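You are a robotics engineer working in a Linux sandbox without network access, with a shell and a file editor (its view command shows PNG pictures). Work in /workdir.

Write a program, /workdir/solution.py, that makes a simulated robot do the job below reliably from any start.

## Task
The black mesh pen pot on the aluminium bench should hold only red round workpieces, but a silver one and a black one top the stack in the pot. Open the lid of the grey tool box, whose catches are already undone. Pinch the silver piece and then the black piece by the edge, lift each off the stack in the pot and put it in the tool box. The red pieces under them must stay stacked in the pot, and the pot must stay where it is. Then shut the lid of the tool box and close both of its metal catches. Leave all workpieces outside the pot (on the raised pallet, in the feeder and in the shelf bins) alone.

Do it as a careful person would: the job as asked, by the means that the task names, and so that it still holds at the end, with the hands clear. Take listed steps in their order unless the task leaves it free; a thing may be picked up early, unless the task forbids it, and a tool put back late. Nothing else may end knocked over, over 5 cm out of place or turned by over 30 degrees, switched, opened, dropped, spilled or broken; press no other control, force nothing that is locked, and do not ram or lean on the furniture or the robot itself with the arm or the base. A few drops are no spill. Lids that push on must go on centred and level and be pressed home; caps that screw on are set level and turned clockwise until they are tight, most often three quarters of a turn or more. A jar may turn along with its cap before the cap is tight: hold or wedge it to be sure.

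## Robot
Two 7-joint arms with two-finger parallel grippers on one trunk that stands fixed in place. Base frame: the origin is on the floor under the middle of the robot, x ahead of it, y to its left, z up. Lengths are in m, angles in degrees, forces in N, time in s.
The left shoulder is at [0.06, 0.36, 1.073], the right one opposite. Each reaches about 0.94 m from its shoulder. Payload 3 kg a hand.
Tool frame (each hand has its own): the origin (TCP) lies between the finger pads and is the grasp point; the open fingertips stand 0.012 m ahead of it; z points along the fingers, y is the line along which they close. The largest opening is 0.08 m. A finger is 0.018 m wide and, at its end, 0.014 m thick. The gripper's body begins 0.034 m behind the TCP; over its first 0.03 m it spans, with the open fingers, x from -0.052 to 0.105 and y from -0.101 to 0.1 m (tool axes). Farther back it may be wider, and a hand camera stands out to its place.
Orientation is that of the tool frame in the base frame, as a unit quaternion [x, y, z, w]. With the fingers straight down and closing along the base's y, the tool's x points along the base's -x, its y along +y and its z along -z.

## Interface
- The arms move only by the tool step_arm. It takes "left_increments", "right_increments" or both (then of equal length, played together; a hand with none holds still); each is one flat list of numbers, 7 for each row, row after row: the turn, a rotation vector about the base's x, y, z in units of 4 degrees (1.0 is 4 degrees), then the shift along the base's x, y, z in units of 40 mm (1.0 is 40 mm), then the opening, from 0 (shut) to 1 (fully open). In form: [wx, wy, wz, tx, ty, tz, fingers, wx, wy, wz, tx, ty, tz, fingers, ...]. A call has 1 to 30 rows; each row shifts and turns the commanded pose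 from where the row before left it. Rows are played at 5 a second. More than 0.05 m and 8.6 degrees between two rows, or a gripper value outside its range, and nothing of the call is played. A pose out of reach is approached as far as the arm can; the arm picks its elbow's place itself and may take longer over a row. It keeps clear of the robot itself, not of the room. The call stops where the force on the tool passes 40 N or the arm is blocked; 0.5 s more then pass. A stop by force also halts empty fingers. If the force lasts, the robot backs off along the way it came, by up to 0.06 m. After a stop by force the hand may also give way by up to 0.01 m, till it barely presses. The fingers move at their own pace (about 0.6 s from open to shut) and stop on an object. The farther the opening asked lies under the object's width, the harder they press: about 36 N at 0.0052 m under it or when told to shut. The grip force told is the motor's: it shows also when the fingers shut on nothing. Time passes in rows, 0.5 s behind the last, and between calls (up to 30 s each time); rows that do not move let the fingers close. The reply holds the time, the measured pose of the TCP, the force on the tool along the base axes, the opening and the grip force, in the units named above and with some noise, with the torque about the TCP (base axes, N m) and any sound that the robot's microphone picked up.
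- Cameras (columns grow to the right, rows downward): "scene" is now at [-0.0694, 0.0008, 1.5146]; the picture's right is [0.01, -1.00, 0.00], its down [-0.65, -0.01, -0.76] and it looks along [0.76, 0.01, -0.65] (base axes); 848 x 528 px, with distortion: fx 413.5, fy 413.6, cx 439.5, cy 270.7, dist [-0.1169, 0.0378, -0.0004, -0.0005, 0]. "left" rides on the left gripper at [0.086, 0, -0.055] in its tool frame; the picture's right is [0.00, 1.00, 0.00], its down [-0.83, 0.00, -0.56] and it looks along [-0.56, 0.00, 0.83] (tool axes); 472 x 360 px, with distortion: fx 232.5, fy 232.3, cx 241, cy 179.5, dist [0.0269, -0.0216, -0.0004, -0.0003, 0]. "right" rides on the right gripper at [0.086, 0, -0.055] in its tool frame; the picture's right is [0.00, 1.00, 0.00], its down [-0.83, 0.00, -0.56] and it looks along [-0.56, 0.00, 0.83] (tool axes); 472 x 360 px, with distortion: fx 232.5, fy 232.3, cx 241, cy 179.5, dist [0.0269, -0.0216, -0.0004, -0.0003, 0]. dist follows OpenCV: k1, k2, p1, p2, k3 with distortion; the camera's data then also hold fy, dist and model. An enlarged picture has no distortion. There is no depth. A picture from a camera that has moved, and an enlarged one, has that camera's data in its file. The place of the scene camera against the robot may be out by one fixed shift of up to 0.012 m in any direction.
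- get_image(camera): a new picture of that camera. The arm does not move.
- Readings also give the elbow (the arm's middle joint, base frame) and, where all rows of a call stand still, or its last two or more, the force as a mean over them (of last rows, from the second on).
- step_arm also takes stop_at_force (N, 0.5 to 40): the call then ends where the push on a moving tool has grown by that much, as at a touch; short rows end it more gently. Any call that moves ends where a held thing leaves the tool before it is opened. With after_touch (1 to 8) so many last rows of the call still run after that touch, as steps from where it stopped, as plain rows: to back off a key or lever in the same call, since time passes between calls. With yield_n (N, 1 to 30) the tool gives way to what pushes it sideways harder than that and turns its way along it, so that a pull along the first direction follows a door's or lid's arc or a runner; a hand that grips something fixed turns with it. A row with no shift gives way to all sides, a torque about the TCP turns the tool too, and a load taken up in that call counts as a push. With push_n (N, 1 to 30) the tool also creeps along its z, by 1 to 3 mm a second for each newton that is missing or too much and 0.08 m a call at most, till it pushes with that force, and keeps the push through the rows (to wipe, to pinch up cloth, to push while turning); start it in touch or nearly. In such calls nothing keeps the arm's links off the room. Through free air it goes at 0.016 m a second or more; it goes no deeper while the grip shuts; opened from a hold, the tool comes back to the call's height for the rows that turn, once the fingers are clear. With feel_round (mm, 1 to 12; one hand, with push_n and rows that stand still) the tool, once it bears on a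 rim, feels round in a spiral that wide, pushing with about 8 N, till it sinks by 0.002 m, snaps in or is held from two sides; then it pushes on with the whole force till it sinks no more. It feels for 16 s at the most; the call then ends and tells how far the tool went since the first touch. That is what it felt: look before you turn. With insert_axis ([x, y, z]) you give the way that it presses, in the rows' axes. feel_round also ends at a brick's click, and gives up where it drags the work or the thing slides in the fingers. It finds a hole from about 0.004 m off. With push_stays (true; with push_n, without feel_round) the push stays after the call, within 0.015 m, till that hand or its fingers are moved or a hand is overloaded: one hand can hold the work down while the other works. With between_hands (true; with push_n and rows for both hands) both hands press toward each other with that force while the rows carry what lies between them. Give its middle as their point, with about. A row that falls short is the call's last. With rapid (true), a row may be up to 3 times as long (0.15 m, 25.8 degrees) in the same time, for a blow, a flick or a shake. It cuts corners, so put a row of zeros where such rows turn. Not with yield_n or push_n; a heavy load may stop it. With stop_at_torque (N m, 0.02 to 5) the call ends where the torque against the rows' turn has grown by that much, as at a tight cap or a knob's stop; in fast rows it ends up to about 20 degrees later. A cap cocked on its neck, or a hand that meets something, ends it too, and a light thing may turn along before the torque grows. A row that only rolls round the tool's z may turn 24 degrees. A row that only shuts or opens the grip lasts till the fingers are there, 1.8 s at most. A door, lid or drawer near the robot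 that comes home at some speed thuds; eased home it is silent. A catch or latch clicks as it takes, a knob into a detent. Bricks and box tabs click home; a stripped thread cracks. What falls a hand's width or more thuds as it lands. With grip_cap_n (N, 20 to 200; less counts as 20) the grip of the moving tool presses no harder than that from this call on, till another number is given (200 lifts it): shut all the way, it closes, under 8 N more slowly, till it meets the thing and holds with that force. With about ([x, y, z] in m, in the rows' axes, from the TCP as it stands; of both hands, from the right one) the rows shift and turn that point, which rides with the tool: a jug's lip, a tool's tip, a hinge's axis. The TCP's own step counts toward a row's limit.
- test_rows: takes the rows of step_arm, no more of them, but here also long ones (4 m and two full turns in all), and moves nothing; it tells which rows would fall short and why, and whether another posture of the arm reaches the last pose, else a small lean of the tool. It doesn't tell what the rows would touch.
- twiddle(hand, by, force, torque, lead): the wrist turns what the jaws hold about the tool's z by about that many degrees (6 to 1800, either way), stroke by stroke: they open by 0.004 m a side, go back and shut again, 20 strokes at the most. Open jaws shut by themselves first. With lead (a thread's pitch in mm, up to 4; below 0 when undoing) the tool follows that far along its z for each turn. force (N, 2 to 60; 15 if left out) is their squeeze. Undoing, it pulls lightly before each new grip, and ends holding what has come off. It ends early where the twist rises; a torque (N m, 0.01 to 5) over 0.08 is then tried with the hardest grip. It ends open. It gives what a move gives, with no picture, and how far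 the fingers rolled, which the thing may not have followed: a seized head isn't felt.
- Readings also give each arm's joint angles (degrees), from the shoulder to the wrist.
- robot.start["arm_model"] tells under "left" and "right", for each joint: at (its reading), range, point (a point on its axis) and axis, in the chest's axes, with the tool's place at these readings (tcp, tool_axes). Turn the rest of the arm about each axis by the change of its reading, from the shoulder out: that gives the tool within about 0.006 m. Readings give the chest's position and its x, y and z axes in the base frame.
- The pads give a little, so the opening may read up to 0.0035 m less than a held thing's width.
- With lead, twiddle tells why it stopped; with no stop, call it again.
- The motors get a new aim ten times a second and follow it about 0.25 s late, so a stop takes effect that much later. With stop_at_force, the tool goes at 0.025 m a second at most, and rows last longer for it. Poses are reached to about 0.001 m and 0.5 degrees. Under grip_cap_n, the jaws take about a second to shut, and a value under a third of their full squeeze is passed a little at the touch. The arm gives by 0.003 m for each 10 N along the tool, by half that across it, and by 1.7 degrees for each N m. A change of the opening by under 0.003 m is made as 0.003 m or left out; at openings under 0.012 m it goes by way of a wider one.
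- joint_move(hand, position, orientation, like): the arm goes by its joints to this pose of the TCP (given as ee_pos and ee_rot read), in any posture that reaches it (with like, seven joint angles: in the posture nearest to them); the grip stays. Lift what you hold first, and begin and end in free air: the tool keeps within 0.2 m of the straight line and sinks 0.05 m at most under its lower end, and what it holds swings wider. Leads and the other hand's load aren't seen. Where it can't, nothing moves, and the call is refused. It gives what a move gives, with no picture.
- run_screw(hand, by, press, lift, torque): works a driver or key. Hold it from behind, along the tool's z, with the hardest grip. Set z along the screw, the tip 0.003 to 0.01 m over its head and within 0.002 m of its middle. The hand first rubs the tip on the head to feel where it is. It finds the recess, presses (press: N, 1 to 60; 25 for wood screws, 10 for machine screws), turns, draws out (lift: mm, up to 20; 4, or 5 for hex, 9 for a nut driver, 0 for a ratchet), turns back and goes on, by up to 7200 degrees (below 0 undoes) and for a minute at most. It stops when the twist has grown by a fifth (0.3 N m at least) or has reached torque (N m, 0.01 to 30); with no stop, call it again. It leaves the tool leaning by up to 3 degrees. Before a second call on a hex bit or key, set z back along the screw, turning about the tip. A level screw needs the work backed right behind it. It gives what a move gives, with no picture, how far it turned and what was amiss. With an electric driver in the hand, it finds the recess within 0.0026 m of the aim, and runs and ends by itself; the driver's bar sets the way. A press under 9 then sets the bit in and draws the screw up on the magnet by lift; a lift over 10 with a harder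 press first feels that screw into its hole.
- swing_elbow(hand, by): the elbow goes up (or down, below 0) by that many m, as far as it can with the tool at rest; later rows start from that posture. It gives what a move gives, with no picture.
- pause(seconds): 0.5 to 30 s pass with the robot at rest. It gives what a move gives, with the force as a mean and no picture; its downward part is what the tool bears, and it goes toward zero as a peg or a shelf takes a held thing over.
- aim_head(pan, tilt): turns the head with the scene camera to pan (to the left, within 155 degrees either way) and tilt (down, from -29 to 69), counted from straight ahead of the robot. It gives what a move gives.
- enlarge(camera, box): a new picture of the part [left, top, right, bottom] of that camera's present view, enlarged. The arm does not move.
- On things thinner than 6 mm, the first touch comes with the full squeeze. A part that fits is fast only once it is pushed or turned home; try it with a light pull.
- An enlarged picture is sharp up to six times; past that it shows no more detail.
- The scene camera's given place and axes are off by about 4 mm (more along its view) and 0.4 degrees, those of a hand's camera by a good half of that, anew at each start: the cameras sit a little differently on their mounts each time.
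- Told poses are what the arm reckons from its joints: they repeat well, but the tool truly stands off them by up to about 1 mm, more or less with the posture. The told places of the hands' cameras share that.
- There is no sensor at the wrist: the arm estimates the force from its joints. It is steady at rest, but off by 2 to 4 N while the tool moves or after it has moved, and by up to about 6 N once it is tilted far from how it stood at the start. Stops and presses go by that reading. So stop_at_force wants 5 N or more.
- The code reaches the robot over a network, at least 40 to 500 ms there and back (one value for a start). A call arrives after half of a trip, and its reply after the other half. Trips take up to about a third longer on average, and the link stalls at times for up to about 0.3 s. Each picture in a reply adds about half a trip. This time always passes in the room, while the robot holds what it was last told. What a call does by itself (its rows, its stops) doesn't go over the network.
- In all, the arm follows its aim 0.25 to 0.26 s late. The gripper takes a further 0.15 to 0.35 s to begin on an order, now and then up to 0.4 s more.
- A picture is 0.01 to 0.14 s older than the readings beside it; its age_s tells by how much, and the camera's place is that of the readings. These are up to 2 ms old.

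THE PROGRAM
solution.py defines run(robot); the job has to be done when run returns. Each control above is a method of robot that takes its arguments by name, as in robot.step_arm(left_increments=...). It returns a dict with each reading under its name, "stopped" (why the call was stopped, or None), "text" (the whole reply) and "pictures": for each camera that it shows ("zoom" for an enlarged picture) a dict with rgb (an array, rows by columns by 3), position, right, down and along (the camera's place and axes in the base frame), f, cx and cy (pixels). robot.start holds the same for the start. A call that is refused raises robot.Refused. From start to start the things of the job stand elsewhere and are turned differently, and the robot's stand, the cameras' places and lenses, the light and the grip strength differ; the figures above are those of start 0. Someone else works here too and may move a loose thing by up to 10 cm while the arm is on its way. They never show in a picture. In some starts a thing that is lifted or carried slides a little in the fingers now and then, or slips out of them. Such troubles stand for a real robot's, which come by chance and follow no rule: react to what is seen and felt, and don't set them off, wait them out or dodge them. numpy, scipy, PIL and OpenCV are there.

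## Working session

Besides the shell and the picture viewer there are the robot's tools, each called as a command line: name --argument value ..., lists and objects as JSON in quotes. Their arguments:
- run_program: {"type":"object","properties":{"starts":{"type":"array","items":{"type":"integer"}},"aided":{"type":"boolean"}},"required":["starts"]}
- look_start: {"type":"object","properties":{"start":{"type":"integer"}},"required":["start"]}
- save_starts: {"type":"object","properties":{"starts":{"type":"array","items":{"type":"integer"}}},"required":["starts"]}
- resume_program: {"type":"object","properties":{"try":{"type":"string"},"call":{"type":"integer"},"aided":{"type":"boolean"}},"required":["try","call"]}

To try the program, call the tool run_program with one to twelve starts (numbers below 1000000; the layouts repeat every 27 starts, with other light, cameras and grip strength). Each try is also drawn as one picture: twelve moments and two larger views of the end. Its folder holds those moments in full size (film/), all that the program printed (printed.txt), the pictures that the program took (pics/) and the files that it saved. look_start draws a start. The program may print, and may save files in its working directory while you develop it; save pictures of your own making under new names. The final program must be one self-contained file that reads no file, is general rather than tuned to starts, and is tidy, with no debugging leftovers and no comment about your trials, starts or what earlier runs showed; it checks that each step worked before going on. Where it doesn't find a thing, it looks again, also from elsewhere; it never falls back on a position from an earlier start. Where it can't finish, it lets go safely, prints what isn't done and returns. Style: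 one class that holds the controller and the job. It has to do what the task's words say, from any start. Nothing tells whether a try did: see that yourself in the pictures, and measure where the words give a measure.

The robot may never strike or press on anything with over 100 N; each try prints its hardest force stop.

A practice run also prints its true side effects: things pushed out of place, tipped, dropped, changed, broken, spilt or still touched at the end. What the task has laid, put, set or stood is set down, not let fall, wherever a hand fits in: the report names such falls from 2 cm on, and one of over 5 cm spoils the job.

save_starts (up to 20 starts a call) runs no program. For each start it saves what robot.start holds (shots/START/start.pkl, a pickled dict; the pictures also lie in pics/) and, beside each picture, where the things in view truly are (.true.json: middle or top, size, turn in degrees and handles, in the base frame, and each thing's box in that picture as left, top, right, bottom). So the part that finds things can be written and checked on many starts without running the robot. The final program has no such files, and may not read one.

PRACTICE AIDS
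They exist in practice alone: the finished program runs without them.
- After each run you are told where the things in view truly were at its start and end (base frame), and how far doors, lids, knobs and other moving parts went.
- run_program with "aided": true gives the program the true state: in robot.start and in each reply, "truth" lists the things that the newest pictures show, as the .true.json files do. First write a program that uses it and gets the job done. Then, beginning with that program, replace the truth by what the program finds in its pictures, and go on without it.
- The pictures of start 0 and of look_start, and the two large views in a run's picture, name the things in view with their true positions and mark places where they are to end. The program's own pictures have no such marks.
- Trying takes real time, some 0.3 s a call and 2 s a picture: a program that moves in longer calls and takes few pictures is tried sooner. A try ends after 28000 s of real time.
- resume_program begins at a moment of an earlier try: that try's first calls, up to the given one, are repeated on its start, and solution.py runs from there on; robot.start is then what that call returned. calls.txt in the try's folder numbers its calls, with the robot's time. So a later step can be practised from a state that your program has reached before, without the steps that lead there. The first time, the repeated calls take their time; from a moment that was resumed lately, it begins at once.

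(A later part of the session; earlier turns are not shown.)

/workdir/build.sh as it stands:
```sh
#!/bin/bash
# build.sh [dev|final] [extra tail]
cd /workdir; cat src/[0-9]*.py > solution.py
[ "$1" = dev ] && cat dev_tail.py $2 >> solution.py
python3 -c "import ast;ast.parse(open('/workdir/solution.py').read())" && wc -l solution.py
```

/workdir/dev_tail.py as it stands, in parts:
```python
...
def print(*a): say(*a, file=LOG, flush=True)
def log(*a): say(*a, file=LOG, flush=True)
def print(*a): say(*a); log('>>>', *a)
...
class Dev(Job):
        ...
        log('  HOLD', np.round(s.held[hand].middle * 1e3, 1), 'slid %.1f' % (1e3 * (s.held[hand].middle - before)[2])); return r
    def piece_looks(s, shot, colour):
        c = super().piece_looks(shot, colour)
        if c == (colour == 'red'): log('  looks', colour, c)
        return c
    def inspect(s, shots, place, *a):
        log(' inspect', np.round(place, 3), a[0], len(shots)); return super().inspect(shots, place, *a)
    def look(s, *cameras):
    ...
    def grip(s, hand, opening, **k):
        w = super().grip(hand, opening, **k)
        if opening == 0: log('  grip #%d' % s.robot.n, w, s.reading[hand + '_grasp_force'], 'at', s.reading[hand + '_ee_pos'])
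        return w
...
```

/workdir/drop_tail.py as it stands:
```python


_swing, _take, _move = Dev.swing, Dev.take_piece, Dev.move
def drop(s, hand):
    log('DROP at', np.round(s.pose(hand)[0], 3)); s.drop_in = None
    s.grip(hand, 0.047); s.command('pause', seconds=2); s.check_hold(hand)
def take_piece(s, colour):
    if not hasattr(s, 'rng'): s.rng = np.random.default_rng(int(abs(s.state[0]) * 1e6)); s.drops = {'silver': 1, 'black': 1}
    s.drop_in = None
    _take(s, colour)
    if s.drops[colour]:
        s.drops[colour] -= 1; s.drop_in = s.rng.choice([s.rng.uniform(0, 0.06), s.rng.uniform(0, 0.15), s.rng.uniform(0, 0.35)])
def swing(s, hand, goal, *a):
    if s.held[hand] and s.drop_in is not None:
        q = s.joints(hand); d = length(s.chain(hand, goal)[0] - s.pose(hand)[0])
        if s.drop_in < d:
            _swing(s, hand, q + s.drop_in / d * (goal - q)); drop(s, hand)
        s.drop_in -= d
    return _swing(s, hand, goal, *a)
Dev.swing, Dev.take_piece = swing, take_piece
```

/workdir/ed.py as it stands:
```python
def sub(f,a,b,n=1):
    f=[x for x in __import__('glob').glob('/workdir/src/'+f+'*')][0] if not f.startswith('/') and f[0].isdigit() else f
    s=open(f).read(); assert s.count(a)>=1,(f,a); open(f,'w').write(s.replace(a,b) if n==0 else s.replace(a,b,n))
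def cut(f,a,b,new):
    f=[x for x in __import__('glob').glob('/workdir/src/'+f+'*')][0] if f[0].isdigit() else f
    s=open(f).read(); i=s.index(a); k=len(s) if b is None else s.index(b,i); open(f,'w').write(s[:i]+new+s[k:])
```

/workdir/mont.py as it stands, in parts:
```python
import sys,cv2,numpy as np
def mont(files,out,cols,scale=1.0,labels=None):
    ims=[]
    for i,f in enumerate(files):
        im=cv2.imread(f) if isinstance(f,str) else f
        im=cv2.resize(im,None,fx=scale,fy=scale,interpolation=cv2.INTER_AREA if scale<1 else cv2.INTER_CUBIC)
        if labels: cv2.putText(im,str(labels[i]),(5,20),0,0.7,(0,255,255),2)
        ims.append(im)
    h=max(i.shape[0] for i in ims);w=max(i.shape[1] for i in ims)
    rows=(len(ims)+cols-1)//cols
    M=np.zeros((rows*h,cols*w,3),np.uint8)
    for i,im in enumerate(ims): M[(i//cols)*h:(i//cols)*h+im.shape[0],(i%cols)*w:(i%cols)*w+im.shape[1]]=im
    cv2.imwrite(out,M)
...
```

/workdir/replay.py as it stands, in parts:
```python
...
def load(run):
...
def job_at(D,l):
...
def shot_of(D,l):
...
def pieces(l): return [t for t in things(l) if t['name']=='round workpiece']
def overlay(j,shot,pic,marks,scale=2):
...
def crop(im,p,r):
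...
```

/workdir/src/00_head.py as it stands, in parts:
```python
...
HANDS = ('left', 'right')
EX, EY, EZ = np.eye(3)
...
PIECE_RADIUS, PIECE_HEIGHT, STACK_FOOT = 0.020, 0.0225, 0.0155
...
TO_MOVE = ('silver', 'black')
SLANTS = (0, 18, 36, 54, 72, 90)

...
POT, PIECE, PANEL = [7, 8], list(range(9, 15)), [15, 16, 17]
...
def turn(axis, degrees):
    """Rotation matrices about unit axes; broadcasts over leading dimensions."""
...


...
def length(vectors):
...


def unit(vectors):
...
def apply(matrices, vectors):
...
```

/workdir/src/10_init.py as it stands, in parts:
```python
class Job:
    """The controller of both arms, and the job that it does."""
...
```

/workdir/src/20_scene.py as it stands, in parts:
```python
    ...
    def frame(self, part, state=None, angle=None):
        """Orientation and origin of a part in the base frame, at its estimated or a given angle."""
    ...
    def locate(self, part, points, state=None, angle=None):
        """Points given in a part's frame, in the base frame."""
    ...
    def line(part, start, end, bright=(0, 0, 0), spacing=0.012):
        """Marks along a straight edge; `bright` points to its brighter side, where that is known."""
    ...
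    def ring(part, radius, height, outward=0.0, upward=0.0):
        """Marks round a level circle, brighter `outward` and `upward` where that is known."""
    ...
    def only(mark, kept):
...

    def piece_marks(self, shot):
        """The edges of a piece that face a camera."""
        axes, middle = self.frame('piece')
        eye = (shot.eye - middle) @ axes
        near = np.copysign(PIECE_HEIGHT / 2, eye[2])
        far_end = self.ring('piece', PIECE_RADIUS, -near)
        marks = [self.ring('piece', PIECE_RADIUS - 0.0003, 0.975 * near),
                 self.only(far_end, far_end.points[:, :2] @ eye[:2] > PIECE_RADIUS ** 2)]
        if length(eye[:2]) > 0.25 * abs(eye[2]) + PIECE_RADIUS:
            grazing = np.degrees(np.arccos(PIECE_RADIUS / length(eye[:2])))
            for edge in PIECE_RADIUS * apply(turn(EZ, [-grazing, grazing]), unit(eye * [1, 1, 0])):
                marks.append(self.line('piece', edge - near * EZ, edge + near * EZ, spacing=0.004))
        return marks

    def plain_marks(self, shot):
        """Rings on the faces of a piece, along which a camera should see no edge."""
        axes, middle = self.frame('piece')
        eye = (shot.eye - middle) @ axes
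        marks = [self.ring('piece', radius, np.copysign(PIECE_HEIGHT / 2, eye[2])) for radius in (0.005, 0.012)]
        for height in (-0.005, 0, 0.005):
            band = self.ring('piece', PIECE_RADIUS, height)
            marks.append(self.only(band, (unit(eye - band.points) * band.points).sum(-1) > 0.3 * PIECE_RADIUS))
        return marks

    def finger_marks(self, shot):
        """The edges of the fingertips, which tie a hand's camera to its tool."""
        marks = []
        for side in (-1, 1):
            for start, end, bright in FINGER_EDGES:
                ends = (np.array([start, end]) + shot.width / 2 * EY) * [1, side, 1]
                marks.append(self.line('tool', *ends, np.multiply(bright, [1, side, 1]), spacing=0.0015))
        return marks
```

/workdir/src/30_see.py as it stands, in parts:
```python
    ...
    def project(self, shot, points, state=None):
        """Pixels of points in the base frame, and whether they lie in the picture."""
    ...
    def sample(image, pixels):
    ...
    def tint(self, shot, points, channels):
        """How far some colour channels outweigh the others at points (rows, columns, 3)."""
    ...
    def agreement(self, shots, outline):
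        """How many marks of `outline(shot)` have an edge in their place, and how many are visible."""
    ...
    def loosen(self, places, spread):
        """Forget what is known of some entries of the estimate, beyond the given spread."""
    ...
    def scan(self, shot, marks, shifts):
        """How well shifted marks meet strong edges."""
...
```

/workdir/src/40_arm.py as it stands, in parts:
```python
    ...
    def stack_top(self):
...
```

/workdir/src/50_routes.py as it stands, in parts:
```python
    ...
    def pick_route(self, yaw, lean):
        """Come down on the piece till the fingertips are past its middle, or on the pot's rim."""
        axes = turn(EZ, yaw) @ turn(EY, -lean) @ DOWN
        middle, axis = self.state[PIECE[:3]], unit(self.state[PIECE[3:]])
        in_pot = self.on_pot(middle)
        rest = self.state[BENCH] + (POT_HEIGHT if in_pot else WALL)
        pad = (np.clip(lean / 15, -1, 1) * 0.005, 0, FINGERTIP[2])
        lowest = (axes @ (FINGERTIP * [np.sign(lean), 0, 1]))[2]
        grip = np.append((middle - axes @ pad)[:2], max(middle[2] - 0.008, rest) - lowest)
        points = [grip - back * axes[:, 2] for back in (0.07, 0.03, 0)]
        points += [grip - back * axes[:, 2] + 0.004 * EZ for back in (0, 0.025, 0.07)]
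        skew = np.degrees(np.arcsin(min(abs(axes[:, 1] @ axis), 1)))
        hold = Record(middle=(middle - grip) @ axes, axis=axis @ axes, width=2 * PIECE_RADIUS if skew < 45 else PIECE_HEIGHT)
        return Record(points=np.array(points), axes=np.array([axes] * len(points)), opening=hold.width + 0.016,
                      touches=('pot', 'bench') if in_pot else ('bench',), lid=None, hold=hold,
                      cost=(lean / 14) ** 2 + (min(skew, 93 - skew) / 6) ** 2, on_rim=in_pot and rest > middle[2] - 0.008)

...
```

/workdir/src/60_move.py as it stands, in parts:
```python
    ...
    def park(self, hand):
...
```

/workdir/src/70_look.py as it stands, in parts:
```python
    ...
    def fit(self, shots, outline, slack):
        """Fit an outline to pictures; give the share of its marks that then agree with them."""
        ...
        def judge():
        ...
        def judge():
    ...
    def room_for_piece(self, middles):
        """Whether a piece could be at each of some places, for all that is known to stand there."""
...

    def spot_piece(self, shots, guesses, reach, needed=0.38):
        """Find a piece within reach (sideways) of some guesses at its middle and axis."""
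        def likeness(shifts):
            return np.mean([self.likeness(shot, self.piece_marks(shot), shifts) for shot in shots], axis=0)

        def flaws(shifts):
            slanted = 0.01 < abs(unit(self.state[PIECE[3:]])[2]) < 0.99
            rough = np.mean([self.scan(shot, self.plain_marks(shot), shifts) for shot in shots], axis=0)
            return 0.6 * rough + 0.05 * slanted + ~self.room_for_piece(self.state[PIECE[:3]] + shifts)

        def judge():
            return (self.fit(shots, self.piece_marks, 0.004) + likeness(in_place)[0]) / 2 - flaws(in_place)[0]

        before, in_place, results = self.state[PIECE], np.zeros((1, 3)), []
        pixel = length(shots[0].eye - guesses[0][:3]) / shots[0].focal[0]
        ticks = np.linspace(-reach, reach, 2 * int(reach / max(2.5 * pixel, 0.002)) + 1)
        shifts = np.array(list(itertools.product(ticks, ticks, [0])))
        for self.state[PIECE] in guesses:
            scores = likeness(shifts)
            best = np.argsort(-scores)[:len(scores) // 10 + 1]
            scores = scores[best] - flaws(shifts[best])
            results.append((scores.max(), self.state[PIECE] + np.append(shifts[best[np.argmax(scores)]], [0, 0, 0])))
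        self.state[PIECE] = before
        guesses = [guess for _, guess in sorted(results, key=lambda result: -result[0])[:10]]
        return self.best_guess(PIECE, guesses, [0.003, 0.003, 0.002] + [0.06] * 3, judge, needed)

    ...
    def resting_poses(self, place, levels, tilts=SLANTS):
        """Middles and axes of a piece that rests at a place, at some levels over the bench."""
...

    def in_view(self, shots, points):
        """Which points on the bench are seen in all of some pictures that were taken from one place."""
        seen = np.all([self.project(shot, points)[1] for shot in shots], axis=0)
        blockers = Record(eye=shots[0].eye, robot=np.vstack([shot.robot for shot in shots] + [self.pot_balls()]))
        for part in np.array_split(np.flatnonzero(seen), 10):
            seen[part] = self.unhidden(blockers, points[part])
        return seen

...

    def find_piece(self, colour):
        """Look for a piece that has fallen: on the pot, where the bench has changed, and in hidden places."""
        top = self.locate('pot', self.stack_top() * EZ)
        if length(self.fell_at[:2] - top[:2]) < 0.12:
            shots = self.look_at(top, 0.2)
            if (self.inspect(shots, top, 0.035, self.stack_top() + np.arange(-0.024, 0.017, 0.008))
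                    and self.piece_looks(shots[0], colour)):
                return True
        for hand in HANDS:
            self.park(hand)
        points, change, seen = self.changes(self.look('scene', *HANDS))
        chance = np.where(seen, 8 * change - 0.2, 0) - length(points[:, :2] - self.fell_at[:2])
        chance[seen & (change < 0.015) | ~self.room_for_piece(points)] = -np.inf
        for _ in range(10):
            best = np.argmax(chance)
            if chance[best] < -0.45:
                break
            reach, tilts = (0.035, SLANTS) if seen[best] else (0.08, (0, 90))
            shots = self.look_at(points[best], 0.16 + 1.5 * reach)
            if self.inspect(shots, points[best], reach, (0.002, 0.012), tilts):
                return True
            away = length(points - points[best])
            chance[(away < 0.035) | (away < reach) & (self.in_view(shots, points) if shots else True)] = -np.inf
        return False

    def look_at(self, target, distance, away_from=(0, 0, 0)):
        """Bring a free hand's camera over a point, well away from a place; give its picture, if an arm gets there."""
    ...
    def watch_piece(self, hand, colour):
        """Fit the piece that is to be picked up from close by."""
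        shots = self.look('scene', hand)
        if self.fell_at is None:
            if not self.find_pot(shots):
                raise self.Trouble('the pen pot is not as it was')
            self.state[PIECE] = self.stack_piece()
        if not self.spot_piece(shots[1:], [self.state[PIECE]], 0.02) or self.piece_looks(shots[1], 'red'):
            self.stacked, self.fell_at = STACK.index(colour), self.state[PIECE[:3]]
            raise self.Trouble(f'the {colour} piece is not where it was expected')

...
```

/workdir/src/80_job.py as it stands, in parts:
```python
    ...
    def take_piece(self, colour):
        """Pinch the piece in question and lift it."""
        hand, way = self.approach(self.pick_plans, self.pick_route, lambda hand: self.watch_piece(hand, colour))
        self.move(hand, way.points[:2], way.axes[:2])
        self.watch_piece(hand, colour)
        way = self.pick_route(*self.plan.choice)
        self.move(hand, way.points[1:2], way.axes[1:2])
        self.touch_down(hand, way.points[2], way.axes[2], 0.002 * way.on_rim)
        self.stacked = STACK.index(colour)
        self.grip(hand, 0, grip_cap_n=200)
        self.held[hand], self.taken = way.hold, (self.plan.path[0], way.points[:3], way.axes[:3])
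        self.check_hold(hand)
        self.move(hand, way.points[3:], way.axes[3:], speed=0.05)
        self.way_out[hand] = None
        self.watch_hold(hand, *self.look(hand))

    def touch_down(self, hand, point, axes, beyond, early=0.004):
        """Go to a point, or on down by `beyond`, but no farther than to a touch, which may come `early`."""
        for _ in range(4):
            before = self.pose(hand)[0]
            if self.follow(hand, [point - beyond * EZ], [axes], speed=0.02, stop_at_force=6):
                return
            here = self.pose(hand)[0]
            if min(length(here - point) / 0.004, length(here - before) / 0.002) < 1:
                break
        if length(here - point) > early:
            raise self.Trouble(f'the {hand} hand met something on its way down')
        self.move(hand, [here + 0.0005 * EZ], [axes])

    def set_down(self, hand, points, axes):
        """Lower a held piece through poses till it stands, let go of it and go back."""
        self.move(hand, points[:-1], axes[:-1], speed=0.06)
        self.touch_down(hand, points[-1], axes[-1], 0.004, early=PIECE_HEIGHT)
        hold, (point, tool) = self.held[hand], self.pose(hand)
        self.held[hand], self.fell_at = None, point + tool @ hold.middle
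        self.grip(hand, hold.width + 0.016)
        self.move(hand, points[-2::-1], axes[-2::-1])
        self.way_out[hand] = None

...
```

View /workdir/v/a.png

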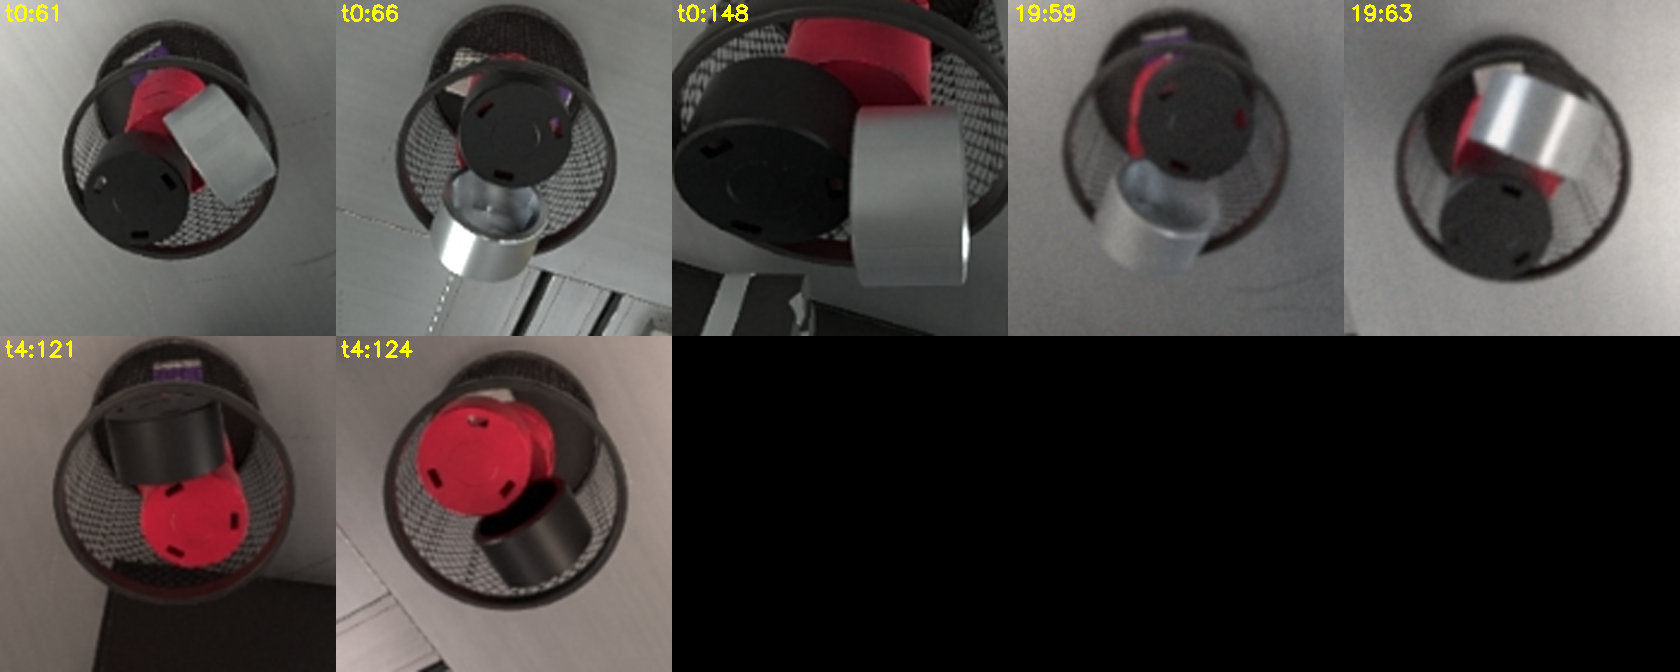

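```bash
cd /workdir; export OMP_NUM_THREADS=1; python3 - <<'E'
from ed import *
cut('70',"    def piece_looks(","    def in_view(","")
sub('70',"    def spot_piece(self, shots, guesses, reach, needed=0.38):\n        \"\"\"Find a piece within reach (sideways) of some guesses at its middle and axis.\"\"\"",
'''    def piece_colours(self, shot, middles):
        """How red and how light pieces are at some places, by the parts of them that face a camera."""
        sight = unit(shot.eye - middles[0])
        spokes = apply(turn(sight, np.arange(0, 360, 15)), unit(np.cross(sight, shot.axes[0])))
        points = middles[:, None] + np.vstack([radius * spokes for radius in (0.004, 0.008, 0.012)])
        levels = self.sample(shot.rgb, self.project(shot, points)[0]).mean(-1)
        return np.median(self.tint(shot, points, [0]), axis=1), np.percentile(levels, 75, axis=1)

    def spot_piece(self, shots, guesses, reach, needed=0.33, least_level=0):
        """Find a piece that is not red within reach (sideways) of some guesses at its middle and axis."""''')
sub('70',"""            return 0.6 * rough + 0.05 * slanted + ~self.room_for_piece(self.state[PIECE[:3]] + shifts)
""","""            middles = self.state[PIECE[:3]] + shifts
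            red, level = self.piece_colours(shots[0], middles)
            return 0.6 * rough + 0.05 * slanted + ((red > RED_TINT) | (level < least_level) | ~self.room_for_piece(middles))
""")
sub('00',"SLANTS =","RED_TINT, SILVER_LEVEL = 0.12, 75\nSLANTS =")
cut('70',"    def inspect(","        for hand in HANDS:\n            self.park(hand)\n        points, change",'''    def inspect(self, shots, place, reach, levels, tilts=SLANTS, least_level=0):
        """Search a picture for a piece round a place, and make sure of it from another side."""
        if not (shots and self.spot_piece(shots, self.resting_poses(place[:2], levels, tilts), reach, 0.33, least_level)):
            return False
        shots = self.look_at(self.state[PIECE[:3]], 0.2, shots[0].eye) + shots
        return self.spot_piece(shots, self.resting_poses(self.state[PIECE[:2]], levels), 0.02, 0.38, least_level)

    def find_piece(self, colour):
        """Look for a piece that has fallen: on the pot, where the bench has changed, and in hidden places."""
        top, levels = self.locate('pot', self.stack_top() * EZ), self.stack_top() + np.arange(-0.024, 0.017, 0.008)
        if length(self.fell_at[:2] - top[:2]) < 0.12:
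            if self.inspect(self.look_at(top, 0.2), top, 0.035, levels, least_level=SILVER_LEVEL * (colour == 'silver')):
                return True
''')
sub('70',"if not self.spot_piece(shots[1:], [self.state[PIECE]], 0.02) or self.piece_looks(shots[1], 'red'):","if not self.spot_piece(shots[1:], [self.state[PIECE]], 0.02):")
sub('50',"""        return Record(points=np.array(points), axes=np.array([axes] * len(points)), opening=hold.width + 0.016,
""","""        spare = 0.008 if skew > 45 or abs(axis[2]) > 0.9 else 0
        return Record(points=np.array(points), axes=np.array([axes] * len(points)), opening=hold.width + 0.016,
                      early=max(middle[2] + spare - grip[2] - lowest, 0.004),
""")
sub('80',"self.touch_down(hand, way.points[2], way.axes[2], 0.002 * way.on_rim)","self.touch_down(hand, way.points[2], way.axes[2], 0.002 * way.on_rim, way.early)")
sub('80',"def touch_down(self, hand, point, axes, beyond, early=0.004):","def touch_down(self, hand, point, axes, beyond, early):")
sub('80',"0.004, early=PIECE_HEIGHT)","0.004, PIECE_HEIGHT)")
cut('/workdir/dev_tail.py',"    def piece_looks(","    def inspect(","")
sub('/workdir/dev_tail.py',"""def inspect(s, shots, place, *a):
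        log(' inspect', np.round(place, 3), a[0], len(shots)); return super().inspect(shots, place, *a)""","""def inspect(s, shots, place, *a, **k):
        log(' inspect', np.round(place, 3), a[0], len(shots)); return super().inspect(shots, place, *a, **k)""")
E
cat > t7.py <<'E'
from replay import *
_bg=Job.best_guess
def bg(s,places,guesses,spread,judge,needed):
    s.R=[]
    def noted(): s.R.append(judge()); return s.R[-1]
    return _bg(s,places,guesses,spread,noted,needed)
Job.best_guess=bg
import os
for run in sorted(os.listdir('runs')):
    if not run.startswith(tuple(sys.argv[1:])): continue
    D=load(run); L=D['looks']; done=[]
    for i,l in enumerate(L[:-1]):
        if l['tag'][-2:]!=['find_piece','look_at'] : continue
        j=job_at(D,l); sh=shot_of(D,l); top=j.locate('pot',j.stack_top()*EZ)
        if length(j.project(sh,top)[0]-sh.centre)>12 or L[i+1]['tag'][-2]!='inspect': continue
        key=(j.stacked,*np.round(sh.eye,2))
        if key in done: continue
        done.append(key)
        levels=j.stack_top() + np.arange(-0.024, 0.017, 0.008); ll=SILVER_LEVEL*(j.stacked==4); t0=time.time()
        def rep():
            t=min(pieces(l),key=lambda t:length(j.state[PIECE[:3]]-t['centre']))
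            return '%.2f e%s z%.3f tilt %.0f/%s'%(max(j.R),np.round((j.state[PIECE[:3]]-t['centre'])*1e3).astype(int),t['centre'][2],np.degrees(np.arccos(abs(unit(j.state[PIECE[3:]])[2]))),t['tilt'])
        ok=j.spot_piece([sh],j.resting_poses(top[:2],levels),0.035,0.33,ll); s=rep() if ok else 'no %.2f'%max(j.R)
        if ok:
            ok=j.spot_piece([shot_of(D,L[i+1]),sh],j.resting_poses(j.state[PIECE[:2]],levels),0.02,0.38,ll); s+=' -> '+(rep() if ok else 'no %.2f'%max(j.R))
        print(run,l['n'],j.stacked,s,'| true top',[(t['centre'][2],t['tilt']) for t in pieces(l) if t['centre'][2]>0.855],'%.0fs'%(time.time()-t0),flush=True)
E
(python3 t7.py 021_start0 021_start4 021_start9 > v/o1.txt 2>&1 & python3 t7.py 021_start1 > v/o2.txt 2>&1; wait); cat v/o1.txt v/o2.txt
```

```text
021_start0 61 4 0.45 e[-6 10 41] z0.883 tilt 54/101 -> 0.38 e[10  3 22] z0.874 tilt 90/3 | true top [(0.883, 101), (0.874, 3)] 23s
021_start0 262 3 0.55 e[ 1  0 -3] z0.874 tilt 18/10 -> 0.62 e[-1 -2 -2] z0.874 tilt 17/10 | true top [(0.874, 10)] 22s
021_start4 54 4 0.38 e[ 32 -16  47] z0.874 tilt 90/7 -> no 0.25 | true top [(0.874, 7)] 24s
021_start4 121 3 0.52 e[0 0 9] z0.860 tilt 73/94 -> 0.44 e[ 2  2 -1] z0.860 tilt 89/94 | true top [(0.86, 94)] 22s
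021_start9 55 4 0.33 e[ 25 -31  47] z0.874 tilt 90/0 -> no 0.22 | true top [(0.874, 0)] 23s
021_start9 135 3 0.71 e[-2 -5 -8] z0.874 tilt 1/0 -> 0.60 e[0 0 0] z0.874 tilt 1/0 | true top [(0.874, 0)] 22s
021_start1 56 4 0.38 e[-1 26 22] z0.874 tilt 0/0 -> no 0.30 | true top [(0.874, 0)] 24s
021_start1 128 3 0.55 e[-2 -7 -8] z0.873 tilt 1/16 -> 0.56 e[-1 -3  0] z0.873 tilt 1/16 | true top [(0.873, 16)] 22s
021_start14 56 4 0.35 e[-30 -21  15] z0.874 tilt 90/0 -> no 0.25 | true top [(0.874, 0)] 26s
021_start14 136 3 0.72 e[ 2 -4 -8] z0.874 tilt 0/0 -> 0.75 e[ 1  0 -1] z0.874 tilt 1/0 | true top [(0.874, 0)] 21s
021_start19 59 4 0.38 e[ 1 -5 -3] z0.883 tilt 90/104 -> no 0.35 | true top [(0.883, 104), (0.874, 3)] 24s
```

```bash
cd /workdir; export OMP_NUM_THREADS=1; cat > t8.py <<'E'
from replay import *
ims=[]
for run,ns in (('021_start0',(61,66)),('021_start0',(134,139)),('021_start19',(59,63)),('021_start4',(121,124))):
    D=load(run); L=[l for l in D['looks'] if l['n'] in ns]; j=job_at(D,L[0]); shots=[shot_of(D,l) for l in L]
    t=[t for t in pieces(L[0]) if t['tilt']>60][0]; c=np.array(t['centre']); tl=np.radians(t['tilt']); Z=np.zeros((1,3))
    best=[]
    for y in np.radians(np.arange(0,360,4)):
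        j.state[PIECE]=[*c,np.sin(tl)*np.cos(y),np.sin(tl)*np.sin(y),np.cos(tl)]
        best.append((np.mean([j.likeness(s,j.piece_marks(s),Z) for s in shots]),j.state[PIECE]))
    j.state[PIECE]=max(best,key=lambda b:b[0])[1]; j.loosen(PIECE,[0.002]*3+[0.06]*3); j.fit(shots,j.piece_marks,0.003)
    for s,l in zip(shots,L):
        m,n=j.agreement([s],j.piece_marks)
        print(run,l['n'],'share %.2f n %d like %.2f rough %.2f'%(m/(n+10),n,j.likeness(s,j.piece_marks(s),Z)[0],j.scan(s,j.plain_marks(s),Z)[0]),np.round(j.piece_colours(s,c[None]),2).ravel(),np.round(j.state[PIECE]-[*c,0,0,0],3))
        ims.append(crop(overlay(j,s,l['picture'],j.piece_marks(s),4),j.project(s,c)[0]*4,200))
mont(ims,'v/a.png',4)
E
python3 t8.py
```

```text
021_start0 61 share 0.81 n 63 like 0.75 rough 0.60 [  0.   132.25] [-0.001 -0.001 -0.     0.978  0.054 -0.203]
021_start0 66 share 0.60 n 63 like 0.49 rough 0.27 [  0.   114.93] [-0.001 -0.001 -0.     0.978  0.054 -0.203]
021_start0 134 share 0.75 n 63 like 0.65 rough 0.41 [  0.  170.9] [-0.001 -0.    -0.001 -0.998 -0.063 -0.015]
021_start0 139 share 0.74 n 63 like 0.55 rough 0.22 [  0.   130.35] [-0.001 -0.    -0.001 -0.998 -0.063 -0.015]
021_start19 59 share 0.60 n 63 like 0.46 rough 0.20 [  0.   102.18] [ 0.     0.001  0.001 -0.504 -0.831 -0.233]
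021_start19 63 share 0.68 n 63 like 0.74 rough 0.59 [  0.   202.53] [ 0.     0.001  0.001 -0.504 -0.831 -0.233]
021_start4 121 share 0.71 n 27 like 0.47 rough 0.20 [3.000e-02 7.309e+01] [ 0.001 -0.     0.001 -0.001 -0.007 -1.   ]
021_start4 124 share 0.00 n 0 like 0.00 rough 0.00 [ 0.   28.19] [ 0.001 -0.     0.001 -0.001 -0.007 -1.   ]
```

View /workdir/v/a.png

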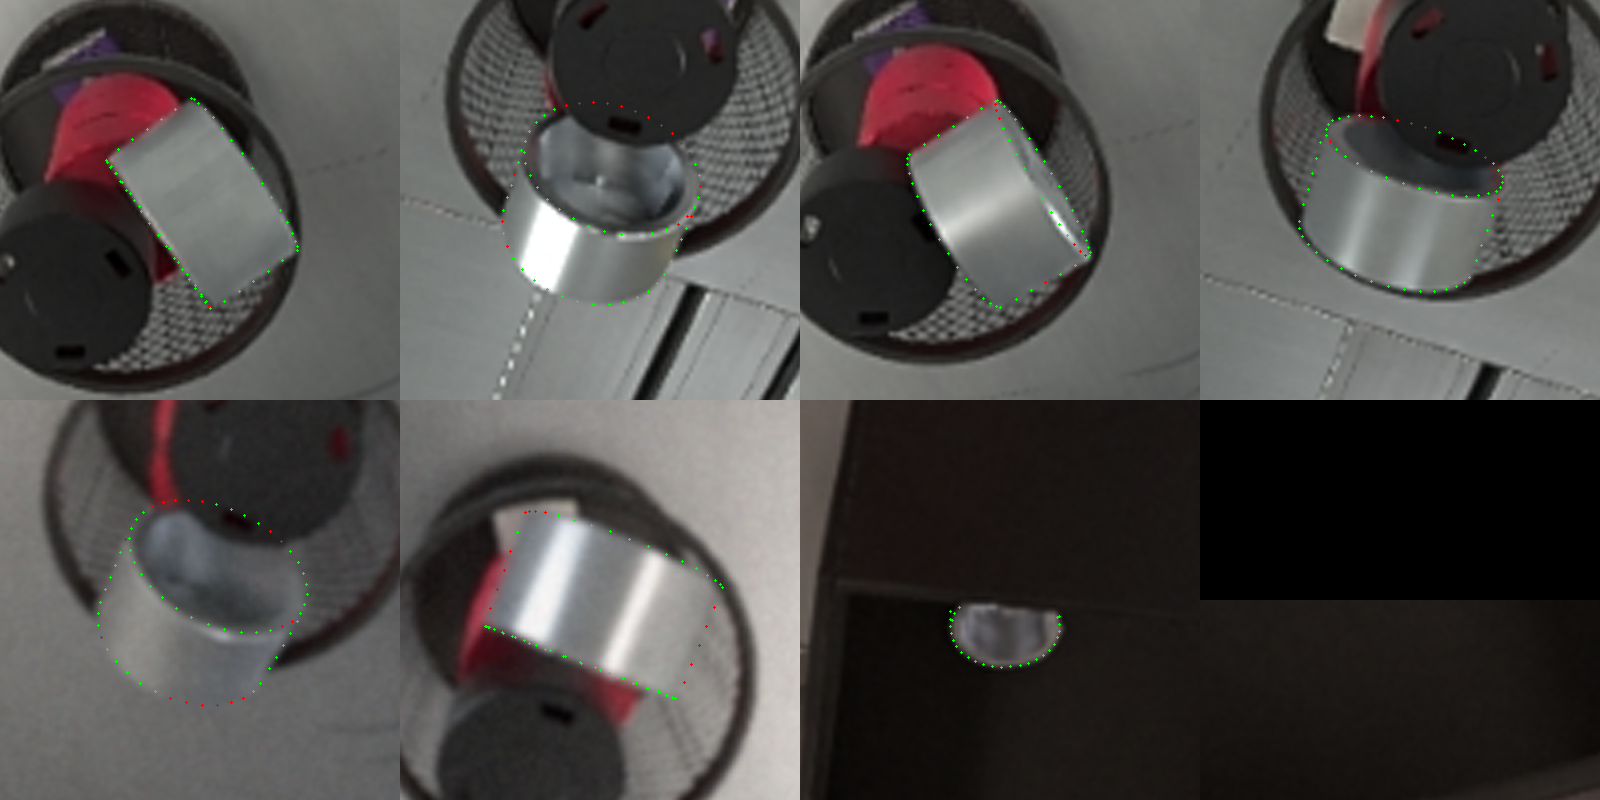

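```bash
cd /workdir; export OMP_NUM_THREADS=1; python3 - <<'E'
from ed import *
cut('20',"    def piece_marks(","    def finger_marks(",'''    def piece_marks(self, shot):
        """The edges of a piece that face a camera."""
        axes, middle = self.frame('piece')
        eye = (shot.eye - middle) @ axes
        marks = []
        for end in (-0.5, 0.5):
            rim = self.ring('piece', PIECE_RADIUS - 0.0002, 0.99 * end * PIECE_HEIGHT)
            face_seen = 2 * end * unit(eye)[2] > 0.15
            marks.append(self.only(rim, face_seen | (rim.points[:, :2] @ eye[:2] > PIECE_RADIUS ** 2)))
        if length(eye[:2]) > 0.25 * abs(eye[2]) + PIECE_RADIUS:
            grazing, half = np.degrees(np.arccos(PIECE_RADIUS / length(eye[:2]))), PIECE_HEIGHT / 2 * EZ
            for edge in PIECE_RADIUS * apply(turn(EZ, [-grazing, grazing]), unit(eye * [1, 1, 0])):
                marks.append(self.line('piece', edge - half, edge + half, spacing=0.003))
        return marks

    def plain_marks(self, shot):
        """Rings on the faces of a piece that are turned to a camera, along which it should see no edge."""
        axes, middle = self.frame('piece')
        eye = (shot.eye - middle) @ axes
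        marks = [self.ring('piece', radius, np.copysign(PIECE_HEIGHT / 2, eye[2]))
                 for radius in (0.005, 0.012) if abs(unit(eye)[2]) > 0.45]
        for height in (-0.005, 0, 0.005):
            band = self.ring('piece', PIECE_RADIUS, height)
            marks.append(self.only(band, (unit(eye - band.points) * band.points).sum(-1) > 0.4 * PIECE_RADIUS))
        return marks

''')
E
(python3 t7.py 021_start0 021_start4 021_start9 > v/o1.txt 2>&1 & python3 t7.py 021_start1 > v/o2.txt 2>&1; wait); cat v/o1.txt v/o2.txt; (python3 t5.py bench > v/o1.txt 2>&1 & python3 t5.py stack > v/o2.txt 2>&1; wait); sed 's/ [0-9.]*s |/ |/g; s/false //g' v/o1.txt; echo; cut -d' ' -f2- v/o2.txt | tr '\n' ' '
```

```text
021_start0 61 4 0.60 e[-1 -5  0] z0.883 tilt 75/101 -> 0.48 e[ 2 -1 -2] z0.883 tilt 89/101 | true top [(0.883, 101), (0.874, 3)] 24s
021_start0 262 3 0.58 e[-13  -3  21] z0.874 tilt 18/10 -> 0.64 e[-1 -1 -2] z0.874 tilt 17/10 | true top [(0.874, 10)] 21s
021_start4 54 4 0.42 e[ 32 -13  47] z0.874 tilt 90/7 -> no 0.28 | true top [(0.874, 7)] 20s
021_start4 121 3 0.49 e[-1  2 17] z0.860 tilt 73/94 -> 0.58 e[ 0  2 -2] z0.860 tilt 90/94 | true top [(0.86, 94)] 22s
021_start9 55 4 no 0.29 | true top [(0.874, 0)] 12s
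021_start9 135 3 0.73 e[-2 -5 -8] z0.874 tilt 1/0 -> 0.61 e[0 0 0] z0.874 tilt 1/0 | true top [(0.874, 0)] 22s
021_start1 56 4 0.39 e[ 3 29 31] z0.874 tilt 90/0 -> no 0.32 | true top [(0.874, 0)] 24s
021_start1 128 3 0.54 e[1 2 8] z0.873 tilt 0/16 -> 0.56 e[-1 -2 -1] z0.873 tilt 1/16 | true top [(0.873, 16)] 21s
021_start14 56 4 no 0.31 | true top [(0.874, 0)] 11s
021_start14 136 3 0.74 e[ 2 -4 -8] z0.874 tilt 0/0 -> 0.74 e[ 1 -1 -1] z0.874 tilt 1/0 | true top [(0.874, 0)] 21s
021_start19 59 4 0.38 e[-1  0  5] z0.883 tilt 90/104 -> 0.45 e[2 1 0] z0.883 tilt 73/104 | true top [(0.883, 104), (0.874, 3)] 23s
0 0.79 0.27 [ 1  0 -1] 1 | 1 0.75 0.22 [-1 -1 -2] 1 | 2 0.75 0.36 [0 0 1] 1 | 3 0.65 0.49 [0 0 1] 0 | 5 0.67 0.41 [0 2 1] 1 | 6 0.70 0.24 [1 1 1] 1 | 9 0.79 0.32 [ 0 -1 -2] 1 | 10 0.79 0.33 [0 0 1] 1 | 11 0.79 0.34 [1 0 1] 2 | 12 0.81 0.28 [ 1 -1 -2] 1 | 13 0.75 0.23 [ 1 -1 -2] 1 | 14 0.38 0.32 [14 -2 -3] 1 | 15 0.73 0.24 [ 0  2 -2] 0 | 16 0.54 0.15 [ 1  1 -2] 0 | 17 0.58 0.47 [ 1  0 -2] 2 | 18 0.68 0.34 [ 2  1 -3] 1 | 19 0.65 0.33 [ 1 -1 -2] 2 | 20 0.53 0.28 [ 1 -4 -3] 0 | 21 0.68 0.30 [ 2  2 -2] 1 | 22 0.67 0.30 [ 3  2 -3] 1 | 23 0.83 0.22 [ 0  0 -2] 0 | 24 0.80 0.29 [ 1 -1 -2] 0 | 25 0.71 0.30 [ 0 -1 -3] 0 | 26 0.74 0.33 [ 1  1 -2] 1 | 27 0.74 0.33 [ 2  1 -2] 1 | 28 0.77 0.31 [ 2  0 -3] 1 | 29 0.77 0.32 [ 2  0 -3] 1 | 30 0.74 0.30 [ 0  1 -3] 1 | 31 0.50 0.40 [ 0  1 -4] 1 | 32 0.54 0.40 [ 0  1 -2] 1 | 33 0.67 0.38 [ 2  1 -3] 1 | 34 0.75 0.34 [-2 -1 -2] 0 | 35 0.68 0.25 [-3  0 -2] 1 | 36 0.68 0.18 [-3  0 -3] 1 | 37 0.73 0.33 [ 1 -1 -1] 0 | 38 0.76 0.30 [ 0 -1 -2] 0 | 39 0.57 0.22 [ 0 -1 -2] 1 | 
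0.71(1) 0.73(1) 0.70(2) 0.77(2) 0.62(3) 0.62(1) 0.67(1) 0.67(2) 0.68(2) 0.66(1) 0.64(1) 0.62(2) 0.75(2) 0.74(2) 0.86(0) 0.86(1) 0.75(1) 0.76(2) 0.65(1) 0.74(1) 0.80(2) 0.73(2) 0.60(1) 0.46(1) 0.35(17) 0.80(2) 0.77(1) 0.72(0) 0.70(1) 0.78(1) 0.74(2) 0.00(28) 0.00(28) 0.67(1) 0.70(1) 0.78(1) 0.78(2) 0.00(28) 0.00(28) 0.86(0) 0.87(1) 0.73(2) 0.66(1) 0.63(0) 0.72(1) 0.00(28) 0.00(28) 0.78(1) 0.72(1) 0.77(1) 0.76(2) 0.81(2) 0.78(2) 0.78(6) 0.67(5) 0.62(0) 0.63(0) 0.74(2) 0.70(2) 0.67(1) 0.70(1) 0.78(1) 0.78(2) 0.63(0) 0.73(1) 0.74(1) 0.66(1) 
```

```bash
cd /workdir; ./build.sh dev drop_tail.py
```

```text
1566 solution.py
```

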